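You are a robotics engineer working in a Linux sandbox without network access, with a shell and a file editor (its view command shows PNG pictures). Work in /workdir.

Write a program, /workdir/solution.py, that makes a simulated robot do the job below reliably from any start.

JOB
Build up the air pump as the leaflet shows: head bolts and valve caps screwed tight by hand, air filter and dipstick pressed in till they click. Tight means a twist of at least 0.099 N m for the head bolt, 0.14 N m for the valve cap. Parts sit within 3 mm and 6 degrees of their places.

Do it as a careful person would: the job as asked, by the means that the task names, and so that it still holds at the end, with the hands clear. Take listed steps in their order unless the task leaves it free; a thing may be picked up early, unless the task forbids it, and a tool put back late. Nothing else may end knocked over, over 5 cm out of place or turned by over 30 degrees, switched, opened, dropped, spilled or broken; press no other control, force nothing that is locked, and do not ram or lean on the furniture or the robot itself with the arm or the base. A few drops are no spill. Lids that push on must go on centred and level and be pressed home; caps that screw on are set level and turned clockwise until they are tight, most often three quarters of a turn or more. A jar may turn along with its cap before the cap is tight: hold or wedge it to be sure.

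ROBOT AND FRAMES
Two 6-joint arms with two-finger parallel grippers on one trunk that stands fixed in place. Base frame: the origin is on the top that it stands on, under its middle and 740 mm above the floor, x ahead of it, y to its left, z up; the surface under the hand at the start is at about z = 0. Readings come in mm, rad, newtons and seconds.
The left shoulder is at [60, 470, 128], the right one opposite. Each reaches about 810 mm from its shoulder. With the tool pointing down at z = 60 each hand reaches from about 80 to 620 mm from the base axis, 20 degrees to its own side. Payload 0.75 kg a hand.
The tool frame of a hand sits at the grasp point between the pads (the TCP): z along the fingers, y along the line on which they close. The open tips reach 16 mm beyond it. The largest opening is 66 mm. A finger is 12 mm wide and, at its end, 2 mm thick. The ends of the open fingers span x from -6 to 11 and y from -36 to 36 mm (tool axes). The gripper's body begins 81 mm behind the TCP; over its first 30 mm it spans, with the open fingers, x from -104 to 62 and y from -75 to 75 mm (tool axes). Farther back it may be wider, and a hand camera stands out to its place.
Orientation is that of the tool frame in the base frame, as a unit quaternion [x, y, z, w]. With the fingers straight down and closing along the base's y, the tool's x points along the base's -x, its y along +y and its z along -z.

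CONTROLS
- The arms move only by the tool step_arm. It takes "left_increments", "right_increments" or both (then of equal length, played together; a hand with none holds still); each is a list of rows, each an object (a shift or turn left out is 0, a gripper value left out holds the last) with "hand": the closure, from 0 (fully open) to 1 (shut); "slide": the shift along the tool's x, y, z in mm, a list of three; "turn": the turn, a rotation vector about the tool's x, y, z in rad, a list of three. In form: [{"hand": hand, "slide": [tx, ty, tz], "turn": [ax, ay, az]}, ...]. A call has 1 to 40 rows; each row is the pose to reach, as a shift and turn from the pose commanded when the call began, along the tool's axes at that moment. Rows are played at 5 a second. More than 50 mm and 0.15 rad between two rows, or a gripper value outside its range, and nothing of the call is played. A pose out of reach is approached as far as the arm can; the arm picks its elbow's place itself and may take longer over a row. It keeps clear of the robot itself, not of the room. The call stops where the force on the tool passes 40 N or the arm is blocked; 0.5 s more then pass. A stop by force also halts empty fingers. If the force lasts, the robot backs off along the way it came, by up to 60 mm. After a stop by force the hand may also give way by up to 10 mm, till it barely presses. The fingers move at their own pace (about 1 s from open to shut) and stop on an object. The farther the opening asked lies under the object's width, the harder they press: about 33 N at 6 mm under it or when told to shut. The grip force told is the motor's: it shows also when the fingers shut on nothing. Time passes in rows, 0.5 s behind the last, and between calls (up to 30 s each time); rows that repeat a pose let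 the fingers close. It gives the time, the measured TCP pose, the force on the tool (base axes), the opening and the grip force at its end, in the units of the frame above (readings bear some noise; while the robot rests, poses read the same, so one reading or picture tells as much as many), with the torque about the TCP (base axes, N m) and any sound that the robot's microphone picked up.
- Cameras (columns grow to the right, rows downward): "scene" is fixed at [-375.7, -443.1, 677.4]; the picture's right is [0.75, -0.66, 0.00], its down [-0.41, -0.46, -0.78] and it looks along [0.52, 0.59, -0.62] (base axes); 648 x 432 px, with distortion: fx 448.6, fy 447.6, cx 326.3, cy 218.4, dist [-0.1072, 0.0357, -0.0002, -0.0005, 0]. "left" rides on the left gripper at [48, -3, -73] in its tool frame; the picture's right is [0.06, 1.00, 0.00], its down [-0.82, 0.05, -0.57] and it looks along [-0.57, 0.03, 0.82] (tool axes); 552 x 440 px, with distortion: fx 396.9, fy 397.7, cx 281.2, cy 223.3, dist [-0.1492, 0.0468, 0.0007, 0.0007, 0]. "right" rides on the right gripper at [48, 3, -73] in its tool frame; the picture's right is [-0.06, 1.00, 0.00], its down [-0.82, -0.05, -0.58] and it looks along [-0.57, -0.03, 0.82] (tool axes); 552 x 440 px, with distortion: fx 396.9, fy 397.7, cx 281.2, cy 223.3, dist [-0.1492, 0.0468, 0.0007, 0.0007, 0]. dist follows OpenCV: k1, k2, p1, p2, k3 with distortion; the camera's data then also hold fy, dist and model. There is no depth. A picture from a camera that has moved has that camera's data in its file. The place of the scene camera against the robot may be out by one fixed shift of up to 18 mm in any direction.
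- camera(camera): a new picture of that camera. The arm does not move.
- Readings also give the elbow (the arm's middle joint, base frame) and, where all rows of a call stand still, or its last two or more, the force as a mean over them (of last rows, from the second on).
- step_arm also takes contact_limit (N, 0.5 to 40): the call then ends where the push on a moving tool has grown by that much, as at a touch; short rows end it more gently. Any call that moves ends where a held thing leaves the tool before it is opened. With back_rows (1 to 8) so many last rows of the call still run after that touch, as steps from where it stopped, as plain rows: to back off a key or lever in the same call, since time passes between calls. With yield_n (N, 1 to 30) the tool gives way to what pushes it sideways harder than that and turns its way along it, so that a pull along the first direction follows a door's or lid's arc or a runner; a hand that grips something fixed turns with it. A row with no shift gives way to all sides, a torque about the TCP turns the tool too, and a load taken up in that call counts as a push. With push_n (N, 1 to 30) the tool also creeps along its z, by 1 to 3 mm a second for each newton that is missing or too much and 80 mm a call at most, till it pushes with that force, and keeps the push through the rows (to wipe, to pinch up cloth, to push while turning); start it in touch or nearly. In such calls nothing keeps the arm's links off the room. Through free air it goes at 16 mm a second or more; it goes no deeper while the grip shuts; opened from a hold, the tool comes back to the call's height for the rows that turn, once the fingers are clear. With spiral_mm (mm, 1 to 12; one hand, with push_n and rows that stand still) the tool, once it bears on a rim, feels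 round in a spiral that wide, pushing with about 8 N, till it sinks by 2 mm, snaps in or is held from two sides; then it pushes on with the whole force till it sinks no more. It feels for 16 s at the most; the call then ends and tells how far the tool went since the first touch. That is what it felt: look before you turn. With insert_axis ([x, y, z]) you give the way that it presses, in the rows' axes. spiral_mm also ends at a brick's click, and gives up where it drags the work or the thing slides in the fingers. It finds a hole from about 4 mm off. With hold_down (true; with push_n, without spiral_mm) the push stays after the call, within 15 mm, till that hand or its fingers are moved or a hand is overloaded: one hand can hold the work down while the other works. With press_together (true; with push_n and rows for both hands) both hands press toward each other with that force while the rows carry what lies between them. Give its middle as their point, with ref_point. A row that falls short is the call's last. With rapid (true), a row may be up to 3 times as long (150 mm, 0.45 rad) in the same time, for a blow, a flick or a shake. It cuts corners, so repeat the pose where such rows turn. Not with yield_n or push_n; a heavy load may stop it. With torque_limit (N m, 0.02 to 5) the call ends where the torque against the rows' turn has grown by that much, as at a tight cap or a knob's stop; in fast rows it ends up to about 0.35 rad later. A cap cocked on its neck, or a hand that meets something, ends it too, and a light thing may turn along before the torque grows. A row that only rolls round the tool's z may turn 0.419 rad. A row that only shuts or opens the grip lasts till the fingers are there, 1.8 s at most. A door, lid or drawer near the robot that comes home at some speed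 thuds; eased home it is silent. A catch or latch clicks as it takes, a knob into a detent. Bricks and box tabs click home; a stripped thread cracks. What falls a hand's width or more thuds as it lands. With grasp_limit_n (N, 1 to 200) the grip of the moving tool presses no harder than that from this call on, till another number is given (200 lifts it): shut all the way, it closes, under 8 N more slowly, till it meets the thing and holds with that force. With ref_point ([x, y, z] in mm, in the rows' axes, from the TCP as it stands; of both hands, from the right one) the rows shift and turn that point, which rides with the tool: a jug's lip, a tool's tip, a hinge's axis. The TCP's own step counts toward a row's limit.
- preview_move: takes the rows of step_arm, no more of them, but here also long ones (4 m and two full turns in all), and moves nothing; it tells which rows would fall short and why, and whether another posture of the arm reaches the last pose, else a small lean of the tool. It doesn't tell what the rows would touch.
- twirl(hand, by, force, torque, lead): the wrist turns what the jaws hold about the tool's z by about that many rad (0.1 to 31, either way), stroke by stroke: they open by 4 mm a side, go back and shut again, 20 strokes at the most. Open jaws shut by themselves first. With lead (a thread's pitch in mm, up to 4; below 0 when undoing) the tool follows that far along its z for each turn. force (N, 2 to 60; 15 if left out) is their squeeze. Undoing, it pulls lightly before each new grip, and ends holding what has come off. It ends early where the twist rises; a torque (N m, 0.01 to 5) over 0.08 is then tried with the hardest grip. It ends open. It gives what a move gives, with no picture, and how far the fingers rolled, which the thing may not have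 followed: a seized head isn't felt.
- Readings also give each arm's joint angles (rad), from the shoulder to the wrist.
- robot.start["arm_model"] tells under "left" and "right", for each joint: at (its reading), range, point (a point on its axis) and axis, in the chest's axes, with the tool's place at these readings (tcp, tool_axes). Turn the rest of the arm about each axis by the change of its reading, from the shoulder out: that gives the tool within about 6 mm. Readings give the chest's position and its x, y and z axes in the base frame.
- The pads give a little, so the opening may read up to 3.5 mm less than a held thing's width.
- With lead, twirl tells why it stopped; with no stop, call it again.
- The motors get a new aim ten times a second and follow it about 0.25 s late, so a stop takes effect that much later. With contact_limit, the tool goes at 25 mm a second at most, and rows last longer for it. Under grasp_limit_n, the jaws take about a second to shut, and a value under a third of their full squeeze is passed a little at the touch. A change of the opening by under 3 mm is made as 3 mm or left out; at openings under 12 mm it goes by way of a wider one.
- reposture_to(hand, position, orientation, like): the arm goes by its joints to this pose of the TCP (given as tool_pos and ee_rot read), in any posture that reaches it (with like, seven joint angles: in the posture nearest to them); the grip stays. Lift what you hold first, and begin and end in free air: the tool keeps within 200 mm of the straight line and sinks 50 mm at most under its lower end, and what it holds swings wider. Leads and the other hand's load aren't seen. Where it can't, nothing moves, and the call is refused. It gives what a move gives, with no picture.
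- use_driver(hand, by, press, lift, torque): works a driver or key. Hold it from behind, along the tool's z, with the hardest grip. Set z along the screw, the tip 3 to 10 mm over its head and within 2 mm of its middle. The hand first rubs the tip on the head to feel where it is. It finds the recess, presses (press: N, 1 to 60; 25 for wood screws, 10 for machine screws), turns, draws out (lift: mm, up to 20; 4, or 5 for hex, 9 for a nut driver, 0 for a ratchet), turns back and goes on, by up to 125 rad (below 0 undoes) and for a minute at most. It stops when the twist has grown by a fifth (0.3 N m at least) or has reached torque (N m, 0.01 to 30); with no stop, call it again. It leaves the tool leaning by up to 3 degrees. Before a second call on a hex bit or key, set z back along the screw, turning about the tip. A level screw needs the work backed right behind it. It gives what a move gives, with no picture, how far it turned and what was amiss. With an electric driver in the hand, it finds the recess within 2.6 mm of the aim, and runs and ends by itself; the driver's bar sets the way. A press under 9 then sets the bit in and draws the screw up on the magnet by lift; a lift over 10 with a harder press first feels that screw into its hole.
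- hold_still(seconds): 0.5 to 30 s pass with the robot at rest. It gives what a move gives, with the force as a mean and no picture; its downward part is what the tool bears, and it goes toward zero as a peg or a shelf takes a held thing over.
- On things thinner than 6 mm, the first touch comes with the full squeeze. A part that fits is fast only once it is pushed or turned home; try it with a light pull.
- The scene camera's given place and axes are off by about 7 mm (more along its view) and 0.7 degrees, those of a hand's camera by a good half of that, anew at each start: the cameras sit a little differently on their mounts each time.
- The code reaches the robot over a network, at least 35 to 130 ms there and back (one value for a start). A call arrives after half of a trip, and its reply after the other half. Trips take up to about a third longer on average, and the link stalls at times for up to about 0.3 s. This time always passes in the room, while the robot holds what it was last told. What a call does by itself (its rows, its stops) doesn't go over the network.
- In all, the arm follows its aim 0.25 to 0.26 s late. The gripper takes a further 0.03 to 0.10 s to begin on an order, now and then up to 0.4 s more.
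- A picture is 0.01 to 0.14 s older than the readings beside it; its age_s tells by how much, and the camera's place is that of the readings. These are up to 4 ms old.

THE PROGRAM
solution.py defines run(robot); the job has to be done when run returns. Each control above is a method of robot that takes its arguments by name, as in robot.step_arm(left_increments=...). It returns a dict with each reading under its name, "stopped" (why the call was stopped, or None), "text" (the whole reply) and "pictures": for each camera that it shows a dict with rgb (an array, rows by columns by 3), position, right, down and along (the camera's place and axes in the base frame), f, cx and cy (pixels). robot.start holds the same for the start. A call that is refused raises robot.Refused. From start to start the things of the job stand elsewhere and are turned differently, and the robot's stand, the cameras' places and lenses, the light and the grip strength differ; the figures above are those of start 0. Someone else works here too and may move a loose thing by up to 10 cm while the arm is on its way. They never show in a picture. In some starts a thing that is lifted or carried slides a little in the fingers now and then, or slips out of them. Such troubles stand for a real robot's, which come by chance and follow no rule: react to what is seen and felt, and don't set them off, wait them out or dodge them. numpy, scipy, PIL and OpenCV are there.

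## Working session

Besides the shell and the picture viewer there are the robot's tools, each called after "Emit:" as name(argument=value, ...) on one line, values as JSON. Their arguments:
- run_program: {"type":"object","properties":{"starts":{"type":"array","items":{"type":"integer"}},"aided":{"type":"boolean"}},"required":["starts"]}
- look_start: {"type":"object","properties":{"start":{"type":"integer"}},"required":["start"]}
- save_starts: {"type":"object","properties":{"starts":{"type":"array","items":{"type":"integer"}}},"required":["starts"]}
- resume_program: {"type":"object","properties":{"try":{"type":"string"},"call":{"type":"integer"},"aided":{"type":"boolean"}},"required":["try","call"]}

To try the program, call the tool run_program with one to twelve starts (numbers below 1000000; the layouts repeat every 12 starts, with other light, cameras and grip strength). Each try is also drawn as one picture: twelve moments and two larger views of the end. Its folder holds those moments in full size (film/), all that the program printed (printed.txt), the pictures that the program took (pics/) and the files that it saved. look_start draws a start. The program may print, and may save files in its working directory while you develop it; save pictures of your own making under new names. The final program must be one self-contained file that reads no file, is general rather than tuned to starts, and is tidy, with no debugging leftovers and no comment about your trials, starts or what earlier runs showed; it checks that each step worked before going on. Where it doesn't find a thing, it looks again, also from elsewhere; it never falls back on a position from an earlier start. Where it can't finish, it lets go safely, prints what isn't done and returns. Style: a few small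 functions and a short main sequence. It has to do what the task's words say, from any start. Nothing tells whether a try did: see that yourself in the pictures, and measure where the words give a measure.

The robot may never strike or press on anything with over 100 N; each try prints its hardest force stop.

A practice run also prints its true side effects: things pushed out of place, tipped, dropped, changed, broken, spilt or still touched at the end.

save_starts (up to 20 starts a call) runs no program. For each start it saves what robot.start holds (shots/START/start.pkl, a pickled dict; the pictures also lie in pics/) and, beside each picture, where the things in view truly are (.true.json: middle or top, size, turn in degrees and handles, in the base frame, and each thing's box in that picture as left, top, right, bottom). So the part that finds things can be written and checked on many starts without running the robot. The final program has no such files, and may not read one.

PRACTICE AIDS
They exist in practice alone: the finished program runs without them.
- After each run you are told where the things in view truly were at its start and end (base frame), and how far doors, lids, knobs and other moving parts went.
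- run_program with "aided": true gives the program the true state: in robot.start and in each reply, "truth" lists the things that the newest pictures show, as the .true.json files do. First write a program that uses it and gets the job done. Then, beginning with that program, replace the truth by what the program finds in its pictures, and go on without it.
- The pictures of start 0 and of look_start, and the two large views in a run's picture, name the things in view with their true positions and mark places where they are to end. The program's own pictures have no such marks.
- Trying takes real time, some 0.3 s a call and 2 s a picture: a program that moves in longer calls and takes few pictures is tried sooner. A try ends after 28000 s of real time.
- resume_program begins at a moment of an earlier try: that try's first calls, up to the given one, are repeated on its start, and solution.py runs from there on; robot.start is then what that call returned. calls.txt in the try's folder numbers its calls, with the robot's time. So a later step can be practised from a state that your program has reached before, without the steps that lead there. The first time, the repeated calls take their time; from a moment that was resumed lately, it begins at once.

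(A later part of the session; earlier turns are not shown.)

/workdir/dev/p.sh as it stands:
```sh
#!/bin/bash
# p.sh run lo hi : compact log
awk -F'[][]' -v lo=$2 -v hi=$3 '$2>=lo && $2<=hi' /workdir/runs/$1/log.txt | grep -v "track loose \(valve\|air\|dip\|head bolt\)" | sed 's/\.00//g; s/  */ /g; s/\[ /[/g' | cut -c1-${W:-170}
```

```bash
cd /workdir && W=150 dev/p.sh 052_start56 715 742 | grep -v "track on\|track loose [^hc]" | cut -c1-140;  W=150 dev/p.sh 052_start56 823 838 | grep -v "track on\|track loose [^hc]" | cut -c1-140; W=150 dev/p.sh 052_start56 1031 1041 | grep -v "track on\|track loose [^hc]" | cut -c1-140; grep "track loose head bolt" runs/052_start56/log.txt | awk -F'[][]' '$2>715 && $2<1045' | cut -c1-130
```

```text
[715] r 3 head bolt [-21.52 -22.53 137.71] z [0.04 -0.25] yaw 119 lag [-0.64 1.95 -1.30] F [-1 -8 -5] M 0.02 w 12.0 32.8
[715] PRINT set_bolt: the head bolt does not go in
[716] r 1 head bolt [-20.85 -22.06 137.81] z [-0.12 -0.29] yaw 119 lag [-0.40 -0.40 -0.10] F [1 8 2] M 0.01 w 12.0 32.6
[717] r 7 head bolt [-20.57 -24.08 180.63] z [-0.17 -0.23] yaw 119 lag [-0.80 1.40 -3] F [-1 -9 -6] M -0 w 12.0 32.7
[719] r 15 head bolt [49.45 -179.03 34.75] z [0.23 -0.69] yaw 59 lag [4.19 -0.18 -0.22] F [2 5 -0] M -0.01 w 12.0 33.4
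[720] track held head bolt 0.78 moved [2.74 3.94 1.99] at [3.93 0.49 96] r[89.05 -155.51 -0.24]
[720] track loose crankcase 0.47 moved [0 0 0] at [154.05 46 0.14] r[-0.08 0.09 -0.42]
[721] r 5 head bolt [55.48 -173.69 32.84] z [-1.16 -2.59] yaw 59 lag [-0.79 -2.75 -7.93] F [-3 -3 10] M 0.02 w 12.0 32.8
[722] r 4 head bolt [55.72 -173 32.52] z [-0.83 -2] yaw 59 lag [-1.27 -6.09 -16.75] F [-3 -5 18] M 0.03 w 12.0 32.7
[723] r 1 head bolt [56.24 -173.44 32.84] z [-0.96 -1.80] yaw 59 lag [-0.30 0.10 -0.30] F [1 1 -3] M -0.02 w 12.0 33.3
[724] r 3 head bolt [57.37 -169.67 32.61] z [-1.24 -2.90] yaw 59 lag [-1.24 -4.68 -9.90] F [0 2 17] M -0.02 w 12.0 32.8
[725] r 1 head bolt [57.42 -169.04 32.79] z [-1.11 -3.10] yaw 59 lag [-0.30 -0.30 -0.20] F [1 1 -3] M 0.03 w 12.0 32.9
[726] r 1 tcp [57.05 -171.88 129.02] z [1.83 3.68] yaw 59 lag [-0.10 -0.10 -0.20] F [0 1 -2] M 0.03 w 12.0 32.8
[727] r 2 tcp [57.52 -170.67 130.14] z [1.94 4.16] yaw 59 lag [-0.60 -1.30 -1.40] F [2 3 -1] M -0.02 w 23.9 0.0
[728] r 8 tcp [56.86 -173.79 171.56] z [1.69 3.72] yaw 59 lag [0 1.70 2.30] F [0 0 -3] M -0.01 w 23.9 0.0
[729] l 1 tcp [75.65 357.48 263.77] z [0.68 -2.28] yaw -31 lag [-1.20 -1.90 -2.50] F [0 -0 1] M -0 w 65.9 0.2
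[732] r 14 tcp [-6.50 -113.56 224.42] z [0.26 -19.61] yaw 90 lag [-1.26 -1.83 -0.23] F [-2 -7 -3] M 0.05 w 65.4 0.1
[733] track loose crankcase 0.75 moved [-0.17 -0.28 0.03] at [154 45.73 0.14] r[-0.08 0.09 -0.42]
[736] r 11 tcp [46.22 -293.99 163.15] z [-5.18 -8.09] yaw 58 lag [1.41 -2 -2.15] F [2 5 0] M -0.04 w 65.4 0.0
[737] track loose crankcase 0.63 moved [-0.70 -0.22 -0.21] at [153.78 45.70 0.13] r[-0.08 0.10 -0.41]
[741] CHOICE right ['15.0/3/0', '15.0/3/0', '9.9/38/0', '15.0/36/0']
[825] r 12 tcp [45.26 -225.33 164.63] z [-4.48 -7.93] yaw 63 lag [3.67 0.57 -3.52] F [3 4 0] M -0.02 w 65.9 0.0
[826] track loose crankcase 0.70 moved [-0.20 -0.05 -0.08] at [154.06 45.83 0.07] r[-0.06 0.11 -0.46]
[830] CHOICE right ['13.5/-123/14', '15.0/-122/14', '8.6/157/14', '15.0/156/14']
[832] r 22 tcp [57.42 -224.31 154.18] z [-9.93 8.05] yaw -39 lag [0.17 -0.96 0.79] F [2 4 0] M 0.03 w 65.9 0.0
[833] r 8 tcp [60.87 -225.15 152.23] z [-6.75 11.92] yaw -60 lag [-1.09 -0.11 0.81] F [2 4 1] M 0.04 w 65.9 0.0
[836] r 3 tcp [56.58 -219.46 125.79] z [-6.82 11.84] yaw -60 lag [-1.20 0.75 -1.88] F [1 -1 2] M 0.02 w 65.9 0.1
[837] PRINT set_bolt: the head bolt is not where it was
[838] r 1 tcp [55.22 -219.70 125.63] z [-6.98 11.54] yaw -60 lag [0.87 0.36 0.21] F [0 -1 -2] M -0.02 w 65.9 0.1
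[1035] r 22 tcp [18.69 -119 211.84] z [-12.37 0.59] yaw 1 lag [0.43 -0.22 -2.10] F [2 6 1] M -0.01 w 65.9 0.0
[1036] r 20 tcp [48.98 -224.11 165.31] z [-4.13 -7.78] yaw 64 lag [0.60 -0.71 -4.24] F [0 1 3] M 0.01 w 65.9 0.1
[1040] r 6 tcp [34.33 -257.25 152.07] z [4.37 8.98] yaw 64 lag [0.18 0.73 -0.64] F [2 4 1] M 0.05 w 65.9 0.0
[1041] PRINT set_bolt: the head bolt is not where it was
[720]   track loose head bolt 0.67 moved [-0.26 -0.21  0.05] at [ 207.04 -170.62    4.97] r[-0.00 -0.00  0.12]
[737]   track loose head bolt 0.75 moved [ 0.05 -0.49 -0.09] at [ 206.13 -242.60    4.99] r[-0.00 -0.00  0.47]
[737]   track loose head bolt 0.54 moved [-0.12  0.17  0.00] at [ 207.01 -170.60    4.97] r[-0.00  0.00  0.10]
[737]   track loose head bolt 0.21 moved [0.00 0.00 0.00] at [ 206.96 -134.60    4.92] r[-0.00 -0.01 -0.50]
[737]   track loose head bolt 0.74 moved [ 0.01 -0.03  0.01] at [ 206.27 -242.70    4.99] r[-0.00 -0.01  0.20]
[744]   track loose head bolt 0.78 moved [ 0.23 -0.16 -0.00] at [ 206.30 -242.71    4.99] r[-0.00 -0.01  0.12]
[747]   track loose head bolt 0.80 moved [-0.07 -0.21 -0.12] at [ 206.32 -242.73    4.98] r[-0.01 -0.01 -0.09]
[755]   track loose head bolt 0.78 moved [-0.10  0.12 -0.09] at [ 206.30 -242.73    4.98] r[-0.01 -0.01 -0.13]
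[826]   track loose head bolt 0.76 moved [-0.02  0.09  0.02] at [ 207.05 -170.57    4.98] r[-0.00 -0.00  0.13]
[826]   track loose head bolt 0.17 moved [0.00 0.00 0.00] at [ 206.96 -134.60    4.92] r[-0.00 -0.01 -0.50]
[826]   track loose head bolt 0.77 moved [0.00 0.01 0.01] at [ 207.02 -170.47    4.98] r[-0.00 -0.00  0.12]
[834]   track loose head bolt 0.56 moved [-0.88  0.31  0.03] at [ 206.19 -170.19    4.98] r[-0.00 -0.00  0.64]
[837]   track loose head bolt 0.40 moved [0.00 0.00 0.00] at [ 206.19 -170.19    4.98] r[-0.00 -0.00  0.64]
[849]   track loose head bolt 0.13 moved [0.00 0.00 0.00] at [ 206.96 -134.60    4.92] r[-0.00 -0.01 -0.50]
[861]   track loose head bolt 0.25 moved [0.00 0.00 0.00] at [ 206.96 -134.60    4.92] r[-0.00 -0.01 -0.50]
[865]   track loose head bolt 0.24 moved [0.00 0.00 0.00] at [ 206.96 -134.60    4.92] r[-0.00 -0.01 -0.50]
[869]   track loose head bolt 0.19 moved [0.00 0.00 0.00] at [ 206.96 -134.60    4.92] r[-0.00 -0.01 -0.50]
[917]   track loose head bolt 0.53 moved [ -0.17 -35.57  -0.02] at [ 206.93 -169.78    4.92] r[ 0.00 -0.01  1.45]
[917]   track loose head bolt 0.56 moved [-0.32 -1.32 -0.60] at [ 206.28 -170.34    4.67] r[-0.47  0.30  1.78]
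[917]   track loose head bolt 0.55 moved [ 0.00 -0.01 -0.01] at [ 206.81 -169.56    4.91] r[ 0.00 -0.01  1.65]
[924]   track loose head bolt 0.69 moved [ 0.13 -0.49  0.02] at [ 206.94 -170.04    4.92] r[-0.00 -0.01  1.14]
[927]   track loose head bolt 0.73 moved [ 0.06 -0.05  0.00] at [ 206.97 -170.06    4.92] r[-0.01 -0.01  0.45]
[935]   track loose head bolt 0.05 moved [0.00 0.00 0.00] at [ 206.97 -170.06    4.92] r[-0.01 -0.01  0.45]
[938]   track loose head bolt 0.08 moved [0.00 0.00 0.00] at [ 206.97 -170.06    4.92] r[-0.01 -0.01  0.45]
[946]   track loose head bolt 0.08 moved [0.00 0.00 0.00] at [ 206.97 -170.06    4.92] r[-0.01 -0.01  0.45]
[961]   track loose head bolt 0.55 moved [ 2.48 -3.03 -0.17] at [ 208.82 -173.36    4.50] r[-0.45  0.55 -8.97]
[968]   track loose head bolt 0.60 moved [-0.93  0.90 -0.05] at [ 207.98 -172.28    4.47] r[-0.52  0.79 -7.89]
[971]   track loose head bolt 0.67 moved [ 0.16  0.07 -0.09] at [ 208.09 -172.19    4.39] r[-0.52  0.83 -8.42]
[980]   track loose head bolt 0.62 moved [-0.11  0.15 -0.17] at [ 208.00 -172.05    4.23] r[-0.44  0.89 -8.58]
[1037]   track loose head bolt 0.21 moved [0.00 0.00 0.00] at [ 207.08 -170.03    4.92] r[-0.01 -0.01  0.47]
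[1041]   track loose head bolt 0.28 moved [0.00 0.00 0.00] at [ 207.08 -170.03    4.92] r[-0.01 -0.01  0.47]
```

```bash
cd /workdir; wc -l src/*.py; cat src/f_handle.py
```

```text
  270 src/a_geometry.py
  328 src/b_belief.py
  295 src/c_arm.py
  143 src/d_find.py
  190 src/e_look.py
  295 src/f_handle.py
  213 src/g_job.py
 1734 total


# ---------------------------------------------------------------- handling

def grips_at(height, depth=0, yaws=range(0, 360, 15), leans=(0, 10, -10, 20, -20, 30)):
    """Grips (cost, tool pose) that put a point of the part's axis on the pads, at a depth beyond the TCP."""
    return [(0, hand_pose((0, 0, height), yaw, lean) @ shift(-3.5, 0, -depth)) for yaw in yaws for lean in leans]


def take(bench, part, grips, width, base, places, rise, spare=6, force=200, without=()):
    """Picks up a part so that it can come from rise to one of its places on the base; gives the arm and that place."""
    choices = [(cost, [base.pose @ place @ G, shift(*rise) @ base.pose @ place @ G], G, place)
               for cost, G in grips if is_handy(part.pose @ G) for place in places]
    arm, place = pick_up(bench, part, choices, width, spare, force, without)
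    if not arm:
        if not any(thing.parent is part for thing in bench.things):
            turn_over(bench, part)
        raise Trouble(f'the {part.name} lay awkwardly')
    return arm, place


def is_handy(T):
    """Whether a tool pose comes from above, with the fingertips more or less side by side."""
    return tilt(T) > 124 and abs(T[2, 1]) < .45


def pick_up(bench, part, choices, width, spare, force, without=()):
    """Picks up a part by the best of the choices (cost, later tool poses, grip, place); gives the arm and the place."""
    def with_grasps(holders):
        for cost, poses, G, place in choices:
            T = part.pose @ G
            failures = sum(norm(untwist(inv(T) @ other) / spread(20, 25)) < 1 for other in bench.tried)
            if holders or failures < 2:
                yield cost + 10 * failures, [T, before(T, 55), *poses], G, place

    holders = [thing for thing in bench.things if thing.parent is part]
    choices = list(with_grasps(holders))
    for arm in bench.nearest_first(part):
        opening = min(width + 2 * spare, arm.widest)
        choice = choose(make_way(arm), choices, opening, [part, *holders, *without])
        if choice:
            bench.tried.append(choice[1][0])
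            grasp(arm, part, choice[2], width, opening, force)
            return arm, choice[3]
    return None, None


def before(T, distance):
    """A tool pose on the way to T; the last 25 mm of that way are straight down."""
    return shift(z=25) @ T @ shift(z=25 - distance)


def grasp(arm, part, G, width, opening, force):
    for distance in (55, 25):
        arm.travel(before(part.pose @ G, distance), arm.widest)
        if not arm.look().track(part, jump=(part, level_spread(part.pose, 2, 3))):
            arm.bench.lose(part)
    arm.open(opening)
    short = arm.feed(arm.tool, part.pose @ G, step=2, force=10)
    if short > 4:
        raise Trouble(f'the fingers do not get to the {part.name}')
    for back in (0, 2, 4):
        arm.look().track(part)
        arm.align(arm.tool, shift(z=max(short, 0)) @ part.pose @ G @ shift(back), 1.3)
        arm.open(0, force)
        if abs(arm.opening + 1.5 - width) < 4:
            break
        arm.open(opening)
    else:
        raise Trouble(f'the fingers missed the {part.name}')
    for holder in [thing for thing in arm.bench.things if thing.parent is part]:
        holder.put(None, holder.pose, np.zeros(6))
    arm.held, arm.source, hold = part, part.pose, inv(arm.tool.pose) @ part.pose
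    arm.grip.put(arm.tool, shift(y=-carry(hold, part.shape.middle)[1]), spread((1, .4, .7), (1, 2, 2)))
    part.put(arm.grip, hold, np.zeros(6))
    arm.feed(arm.tool, shift(z=30) @ arm.tool.pose, UP, step=4, push=15)


def check_hold(arm, strict=True):
    """Looks how the part lies in the fingers, and where the pump is."""
    view = arm.look()
    arm.grip.loosen(spread((.5, .05, .5), (.1, 1, .1)))
    if not view.track(arm.held, jump=(arm.grip, spread((3, 0, 3), (1, 6, 1)))):
        raise Trouble(f'the {arm.held.name} has slipped')
    track_all(view, arm.bench, strict)


def insert(arm, base, place, mouth, hover, axis=-UP, aside=0., step=2., push=7., remedy=lambda: None):
    """Steers the held part along the axis to its place on the base; it begins to enter at mouth before that."""
    part, arm.snapped = arm.held, False

    def goal(before):
        return shift(*-before * axis) @ base.pose @ place

    def to_go():
        return (goal(0) - part.pose)[:3, 3] @ axis

    for _ in range(4):
        arm.travel(shift(aside) @ goal(mouth + hover) @ inv(part.pose) @ arm.tool.pose)
        for before in (hover / 2, 4):
            check_hold(arm)
            arm.feed(part, goal(mouth + before), axis)
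        check_hold(arm)
        deepest = arm.feed(part, goal(-2), axis, step, push, longest=step, gate=mouth + 2.5) - 2
        rebound = np.clip(to_go() - deepest, 0, 3)
        arm.bench.pump.loosen(level_spread(shift(), .2, .1))
        with contextlib.suppress(Trouble):
            check_hold(arm)
        if to_go() - rebound < 2:
            return
        arm.feed(part, goal(mouth + 10), -axis, push=15)
        remedy()
    raise Trouble(f'the {part.name} does not go in')


def press(arm, base, place):
    """Presses the held part home till it clicks."""
    arm.settle()
    for _ in range(16):
        if arm.snapped or not arm.nudge(np.r_[.6 * (base.pose @ place - arm.held.pose)[:2, 3], -3]):
            break
    arm.relax()
    if not arm.snapped:
        raise Trouble(f'the {arm.held.name} does not click in')


def let_go(arm, base, rest, spare=6, away=UP):
    """Opens the fingers and backs off; the part should come to this rest on the base."""
    part, pump, arm.held = arm.held, arm.bench.pump, None
    part.put(pump, inv(pump.pose) @ base.pose @ rest, spread(.7, 1.5))
    arm.relax()
    arm.open(arm.opening + 2 * spare)
    arm.back_off(35, away)
    return part


def sits(arm, part, wanted, play=2.5):
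    """Whether the part has this pose on the pump, seen from up to three sides; None if it does not show at all."""
    verdict = None
    for yaw in (None, 50, -50):
        view = arm.look() if yaw is None else look_at(arm, middle(part), 150, arm.swing(part.pose)[0] + yaw, 5)
        track_pump(view, arm.bench, part)
        if view.track(part, jump=(part, spread(4, (6, 6, 10)))):
            verdict = norm(carry(part.local - wanted, part.shape.middle)) < play and angle(part.local[:3, 2], wanted[:3, 2]) < 4
            if verdict:
                break
    return verdict


def confirm(arm, part, play=2.5):
    """Makes sure that the part has come to rest where it should; if not, it counts as loose again."""
    verdict = sits(arm, part, part.local, play)
    if verdict is None:
        arm.bench.lose(part)
    if not verdict:
        part.put(None, part.pose, spread(1, 2))
        raise Trouble(f'the {part.name} does not sit right')


def screw(bench, part, height, width, torque, seated, push=0, lift=0):
    """Runs a bolt or cap down stroke by stroke with a light grip, twists it tight and checks its height."""
    arm, stiff, reached = make_way(bench.nearest_first(bench.pump)[0]), part.local[2, 3] < seated + .5, 0

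    def over(above, along=0):
        return hand_pose(carry(part.pose, (0, 0, height + above)), arm.swing(part.pose)[0] + 155) @ shift(along)

    arm.travel(over(28), width + 8)
    for _ in range(14):
        track_all(arm.look(), bench, True)
        arm.feed(arm.tool, over(0, -3 * stiff), step=4)
        arm.align(arm.tool, over(0, -3 * stiff), 1.3)
        if stiff:
            reached = tighten(arm, part, torque)
            stiff = reached > .1
        else:
            arm.open(0, 12)
            if push:
                arm.nudge(-push * UP, pace=2)
            stiff = not arm.roll(310, 23 if part.local[2, 3] > seated + 2 else 10, torque_limit=.08)
        gripped = arm.opening > 3
        arm.relax()
        arm.open(width + 8)
        bench.pump.loosen(level_spread(shift(), .5, .5))
        part.local[2, 3] = max(part.local[2, 3] - 1.1, seated)
        part.loosen(spread((.2, .2, 1.2), (.3, .3, 30)))
        if reached > torque or not gripped:
            break
        if lift:
            arm.back_off(lift)
        arm.roll(arm.swing(arm.tool.pose)[1] - 155)
    arm.back_off(35)
    if reached <= torque or not sits(arm, part, shift(z=seated - part.local[2, 3]) @ part.local):
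        raise Trouble(f'the {part.name} is not screwed home')


def tighten(arm, part, torque):
    """Grips hard, bears down so that the pump stays put, and twists in small steps; gives the torque reached."""
    arm.open(0)
    arm.relax()
    arm.nudge(-3 * UP)
    twists, most = [0, 0], 0
    while most <= torque and len(twists) < 46 and arm.opening > 3:
        if not arm.nudge(np.radians([0, 0, 0, 0, 0, -1.5]), part.pose[:3, 3]):
            break
        twists.append(-arm.moment @ arm.read[:3, 2])
        most = max(most, np.mean(twists[-3:]))
    return most


def set_down(arm, place):
    """Puts the held part on the bench."""
    part = arm.held
    arm.travel(shift(z=30) @ place @ inv(part.pose) @ arm.tool.pose)
    check_hold(arm, False)
    arm.align(part, shift(z=15) @ place)
    arm.feed(part, shift(z=-.3) @ place, step=2, push=3, force=10)
    arm.held = None
    part.put(None, place, level_spread(place, 3, 5))
    arm.relax()
    arm.open(arm.opening + 12)
    arm.back_off(45)


def free_spots(bench, part):
    """Roomy places near the middle of either side of the bench; the pin can only be fitted from the right."""
    def room(T):
        return bench.room(part.shape, T, [part], 80)

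    for sign in (-1,) if part.name == 'piston pin' else (-1, 1):
        spots = [shift(x, y * sign) for x in range(20, 201, 20) for y in range(100, 301, 20)
                 if np.hypot(x, y) > 140 and np.hypot(x - 60, y - 470) > 210]
        spots = sorted((T for T in spots if room(T) > 20), key=lambda T: norm(T - shift(110, 180 * sign)) / 5 - room(T))
        for _ in range(3):
            yield from spots[:1]
            spots = [T for T in spots if norm(T - spots[0]) > 70]


def workable_tilt(part):
    """Parts that come in a holder can be taken as they lie; the others have to stand upright."""
    return 90 if KINDS[part.name].holder else 0


def moves(part, spots, by_ends):
    """The choices for taking a part by its sides or its ends, and setting it down as near to a workable tilt as may be."""
    kind, on_side = KINDS[part.name], 70 if part.name == 'head' else 90
    pitches = (90, -90) if by_ends else (0, on_side, -on_side, 180)
    for yaw, pitch, lean in itertools.product(kind.sides, pitches, (-60, -40, -20, 0, 25, 50, 70)):
        rest = on_top(part.shape, turn(y=pitch) @ turn(z=-yaw))

        def grip(facing, leaning):
            return hand_pose(carry(rest, (0, 0, kind.waist)), facing, leaning) @ shift(-3.5, 0, kind.reach - 16)

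        T = grip(90 * by_ends, lean)
        next_grips = [grip(90 - pitch, -40), grip(90 + pitch, 35)] if abs(pitch) == 90 else []
        if is_handy(part.pose @ inv(rest) @ T) and abs(pitch) >= workable_tilt(part):
            for spot in spots:
                yield abs(pitch), [spot @ pose for pose in (T, shift(z=45) @ T, *next_grips)], inv(rest) @ T, spot @ rest


def turn_over(bench, part):
    """Moves a part to a free spot, and turns it by up to a quarter turn on the way."""
    spots, length = [T for spot in free_spots(bench, part) for T in spins(spot, 30)], np.ptp(part.shape.edges[:, 2])
    for spare, by_ends in itertools.product((6, 3), (False, True)[:1 + (length < 40)]):
        arm, place = pick_up(bench, part, moves(part, spots, by_ends), length if by_ends else KINDS[part.name].width,
                             spare, 200 if part.shape.radius > 30 else 14)
        if arm:
            set_down(arm, place)
            if not examine(bench, part):
                bench.lose(part)
            return
    raise Trouble(f'no hand has room to take the {part.name}')


def inspect(bench, name):
    """Gives the nearer arm and a loose part of that name, which it first turns over if it has fallen."""
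    find_parts(bench)
    part = next(part for part in bench.all(name) if part.parent is None)
    bench.things.append(bench.things.pop(bench.things.index(part)))
    for _ in range(5):
        arm = look_closely(bench, part)
        if tilt(part.pose) < workable_tilt(part) + 9:
            return arm, part
        turn_over(bench, part)
    raise Trouble(f'the {name} does not stay upright')


def clear(*arms):
    """Frees the hands after trouble: what they still hold goes back to where it came from."""
    for arm in arms:
        arm.relax()
        if arm.held:
            arm.back_off(40)
            set_down(arm, arm.source)
        elif arm.room(arm.tool.pose, arm.widest) < 15:
            arm.back_off(45)
```

```bash
cd /workdir; cat src/g_job.py
```

```text
# ----------------------------------------------------------------- the job

def set_up(bench):
    park(*bench.arms)
    scene = Picture(bench.robot.camera(camera='scene')['pictures']['scene'])
    find_pump(bench)
    for arm in bench.arms:
        calibrate(arm)
    find_leaflet(bench, scene)


def fit_piston(bench):
    arm, piston = inspect(bench, 'piston')
    for yaw in (-90, -30, -150, 30):
        view = look_at(arm, middle(piston), 150, yaw * arm.sign, 20)
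        view.track(piston)
        facing_us = shift(*piston.pose[:3, 3]) @ turn(z=heading((view.camera.pose - piston.pose)[:, 3]) + 90)
        if turn_by_marks(view, piston, spins(facing_us, 3, 90)):
            break
    else:
        raise Trouble("the piston's bore does not show")
    grips = [(6 * G[1, 1] ** 2, G) for _, G in grips_at(34)]
    arm, place = take(bench, piston, grips, 36, bench.pump, spins(shift(z=PIN_Z - 16.9), 180), 70 * UP, spare=8, force=18)
    insert(arm, bench.pump, place, 25, 45)
    confirm(arm, let_go(arm, bench.pump, place))


def start_pin(bench):
    """Sets the pin into the piston as far as the fingers let it go."""
    pump, piston = bench.pump, bench.all('piston')[0]
    arm, pin = inspect(bench, 'piston pin')
    for yaw, lean in ((60, 20), (90, 35)):
        track_all(look_at(arm, carry(pump.pose, (0, -10, PIN_Z)), 150, heading(pump.pose[:, 0]) + yaw, lean), bench)
    ways = [T @ turn(x=-90) @ turn(z=-90 - heading(pin.pose[2])) for T in spins(shift(), 180)]
    grips = [(abs(lean - 30) / 2, inv(way) @ hand_pose((0, -9.5, z), 90, lean) @ shift(1.3, 0, -16))
             for lean, z in ((15, -1.6), (20, -3), (25, -3), (30, -3), (35, -3)) for way in ways]
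    axis = pump.pose[:3, 1]
    arm, place = take(bench, pin, grips, 9.8, pump, [shift(0, -12.5, PIN_Z) @ way for way in ways], -55 * axis, spare=8)
    insert(arm, pump, place, 20.5, 35, axis, step=1.5, push=4)
    piston.loosen(spread(.3, 1))
    confirm(arm, let_go(arm, pump, shift(y=1) @ place, away=-axis), play=6)


def push_pin(bench):
    """Pushes the pin on to the middle with the shut fingertips."""
    pump, pin, arm = bench.pump, bench.all('piston pin')[0], make_way(bench.arms[0])
    axis = pump.pose[:3, 1]

    def tips_at(y):
        return pump.pose @ hand_pose((0, y, PIN_Z - 2), 90, 45) @ shift(1.3, 0, -16)

    arm.travel(tips_at(-55))
    track_all(arm.look(), bench)
    arm.open(0, 10)
    short = arm.feed(arm.tool, tips_at(-16.4), axis, step=2, push=8, longest=4)
    arm.nudge(-30 * axis, pace=3)
    pin.put(pump, shift(0, -short, PIN_Z) @ ALONG_Y, spread((.2, .2, 1), .1))
    track_all(look_at(arm, carry(pump.pose, (0, -15, PIN_Z)), 130, heading(axis), 40), bench)
    if short > 2:
        raise Trouble('the piston pin sticks out')


def fit_barrel(bench):
    arm, barrel = inspect(bench, 'barrel')
    if not any(turn_by_marks(view, barrel, spins(barrel.pose, 90, 180))
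               for view in (look_at(arm, middle(barrel), 170, lean=lean) for lean in (-15, 0, 15)) if view.track(barrel)):
        raise Trouble("the barrel's dowels do not show")
    arm, place = take(bench, barrel, grips_at(46, yaws=range(0, 360, 90)), 58, bench.pump, spins(shift(z=DECK), 180), 90 * UP)
    insert(arm, bench.pump, place, 41, 48, remedy=lambda: level_piston(arm, place))
    confirm(arm, let_go(arm, bench.pump, place))


def level_piston(arm, place):
    """A piston that has rocked on its pin comes level again under the flat foot of the held barrel."""
    beside = arm.bench.pump.pose @ shift(y=9) @ place
    arm.align(arm.held, shift(z=52) @ beside)
    arm.feed(arm.held, shift(z=40.5) @ beside, step=2, push=5, longest=2)
    arm.back_off(12)


def fit_head(bench):
    _, head = inspect(bench, 'head')
    arm, place = take(bench, head, grips_at(19, yaws=(90, 270)), 58, bench.pump, spins(shift(z=BARREL_TOP), 180), 70 * UP)
    insert(arm, bench.pump, place, 6, 64)
    confirm(arm, let_go(arm, bench.pump, place))


def on_head(bench, x, y, z):
    """The head, and the place on it that has these coordinates on the pump."""
    head = bench.all('head')[0]
    return head, shift(*np.sign(head.local[0, 0]) * np.array([x, y]), z - BARREL_TOP)


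def mounted_at(bench, name, x, y):
    return min(bench.all(name), key=lambda part: norm(middle(part)[:2] - carry(bench.pump.pose, (x, y, 0))[:2]))


def set_bolt(bench, hole):
    _, bolt = inspect(bench, 'head bolt')
    head, place = on_head(bench, *hole, 58)
    grips = [(cost, G) for lean, cost in ((0, 0), (4, 0), (-8, 0), (-14, 0), (-17, 2), (-20, 5))
             for _, G in grips_at(95, 0, range(0, 360, 60), [lean])] + grips_at(92, 13.5, ROUND, (-58, -65, -72))
    aside = 15 * np.sign(hole[0])
    arm, place = take(bench, bolt, grips, 13, head, spins(place, 20), (aside, 0, 96))
    insert(arm, head, place, 70, 26, aside=aside, step=3)
    confirm(arm, let_go(arm, head, place @ shift(z=-4)))


def screw_bolt(bench, hole):
    screw(bench, mounted_at(bench, 'head bolt', *hole), 107, 15, .16, 46)


def drop_in(bench, name, seat, height, rest, force):
    """Lets a valve or spring slide into its seat."""
    _, part = inspect(bench, name)
    head, place = on_head(bench, *seat, SEAT_TOP - height + 7)
    arm, place = take(bench, part, grips_at(height, 13), 15, head, spins(place), 30 * UP, force=force, without=[head])
    insert(arm, head, place, height - 7, 25)
    return arm, let_go(arm, head, place @ shift(z=rest - BARREL_TOP - place[2, 3]), 4)


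def brass_in_seat(view, valve):
    """Whether it is more yellow down where the valve belongs than on the seat's rim."""
    T, picture = inv(view.camera.pose) @ valve.pose, view.picture
    inner, rim = view.shown(valve, T, ring(4, 14))[2], picture.outline(carry_edges(T, ring(9, 23)))[1]
    return len(inner) > 3 and picture.yellowness(inner) > picture.yellowness(rim) + .18


def fit_valve(bench, seat):
    arm, valve = drop_in(bench, 'valve', seat, 10.5, 113, 14)
    views = (look_at(eye, middle(valve), 140, lean=lean) for eye in bench.nearest_first(valve) for lean in (-12, -25))
    if not any(brass_in_seat(track_all(view, bench), valve) for view in itertools.chain([arm.look()], views)):
        confirm(arm, valve)


def fit_spring(bench, seat):
    confirm(*drop_in(bench, 'valve spring', seat, 11.5, 127, 10))


def set_cap(bench, seat):
    _, cap = inspect(bench, 'valve cap')
    head, place = on_head(bench, *seat, 133.5)
    arm, place = take(bench, cap, grips_at(16, 12), 30, head, spins(place), 40 * UP, spare=4, force=14)
    insert(arm, head, place, 8.5, 26, step=1.5)
    confirm(arm, let_go(arm, head, place, 4))


def screw_cap(bench, seat):
    screw(bench, mounted_at(bench, 'valve cap', *seat), 30, 29.5, .21, 129, push=4, lift=10)


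def fit_filter(bench):
    _, part = inspect(bench, 'air filter')
    head, place = on_head(bench, 0, 0, 118.5)
    arm, place = take(bench, part, grips_at(50, 4, leans=range(-50, 51, 10)), 43, head, spins(place), 45 * UP)
    insert(arm, head, place, 9.5, 35)
    press(arm, head, place)
    let_go(arm, head, place)


def stand_up(bench, dipstick):
    """Puts the dipstick back in its stand, since no grip on it as it lies has room at the filler."""
    stand = bench.all('stand')[0]
    grips = grips_at(35, 9, ROUND, (-50, -58, -65, -72, 50, 60))
    arm, place = take(bench, dipstick, grips, 20, stand, spins(shift(z=4)), 50 * UP, force=14, without=[stand])
    insert(arm, stand, place, 26, 22)
    let_go(arm, stand, place).put(None, stand.pose @ place, spread(2, 3))
    stand.put(dipstick, inv(place), np.zeros(6))
    look_closely(bench, dipstick)


def fit_dipstick(bench):
    _, part = inspect(bench, 'dipstick')
    if tilt(part.pose) > 45 and bench.all('stand'):
        stand_up(bench, part)
    grips = grips_at(36, 11, leans=range(15, 60, 5))
    arm, place = take(bench, part, grips, 20, bench.pump, spins(shift(*FILLER[:2], 12.5), 10), 45 * UP, spare=4)
    insert(arm, bench.pump, place, 24.5, 18)
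    press(arm, bench.pump, place)
    let_go(arm, bench.pump, place, 4)


STEPS = [(set_up,), (fit_piston,), (start_pin,), (push_pin,), (fit_barrel,), (fit_head,),
         *itertools.product((set_bolt, screw_bolt), BOLT_HOLES),
         *itertools.product((fit_valve, fit_spring, set_cap, screw_cap), SEATS),
         (fit_filter,), (fit_dipstick,)]


def attempt(bench, step, *args):
    """Does a step; after trouble it frees the hands, looks anew and tries again. Tells whether it worked."""
    bench.tried.clear()
    for try_no in range(8):
        try:
            if try_no:
                clear(*bench.arms)
                find_pump(bench)
            step(bench, *args)
            return True
        except (Trouble, bench.robot.Refused) as trouble:
            print(f'{step.__name__}: {trouble}')
    return False


def run(robot):
    bench, to_do = Bench(robot), list(STEPS)
    while to_do and attempt(bench, *to_do[0]):
        to_do.pop(0)
    with contextlib.suppress(Trouble, robot.Refused):
        clear(*bench.arms)
        park(*bench.arms)
    print('Not done: ' + ', '.join(step[0].__name__ for step in to_do) if to_do else 'The pump is built up.')
```

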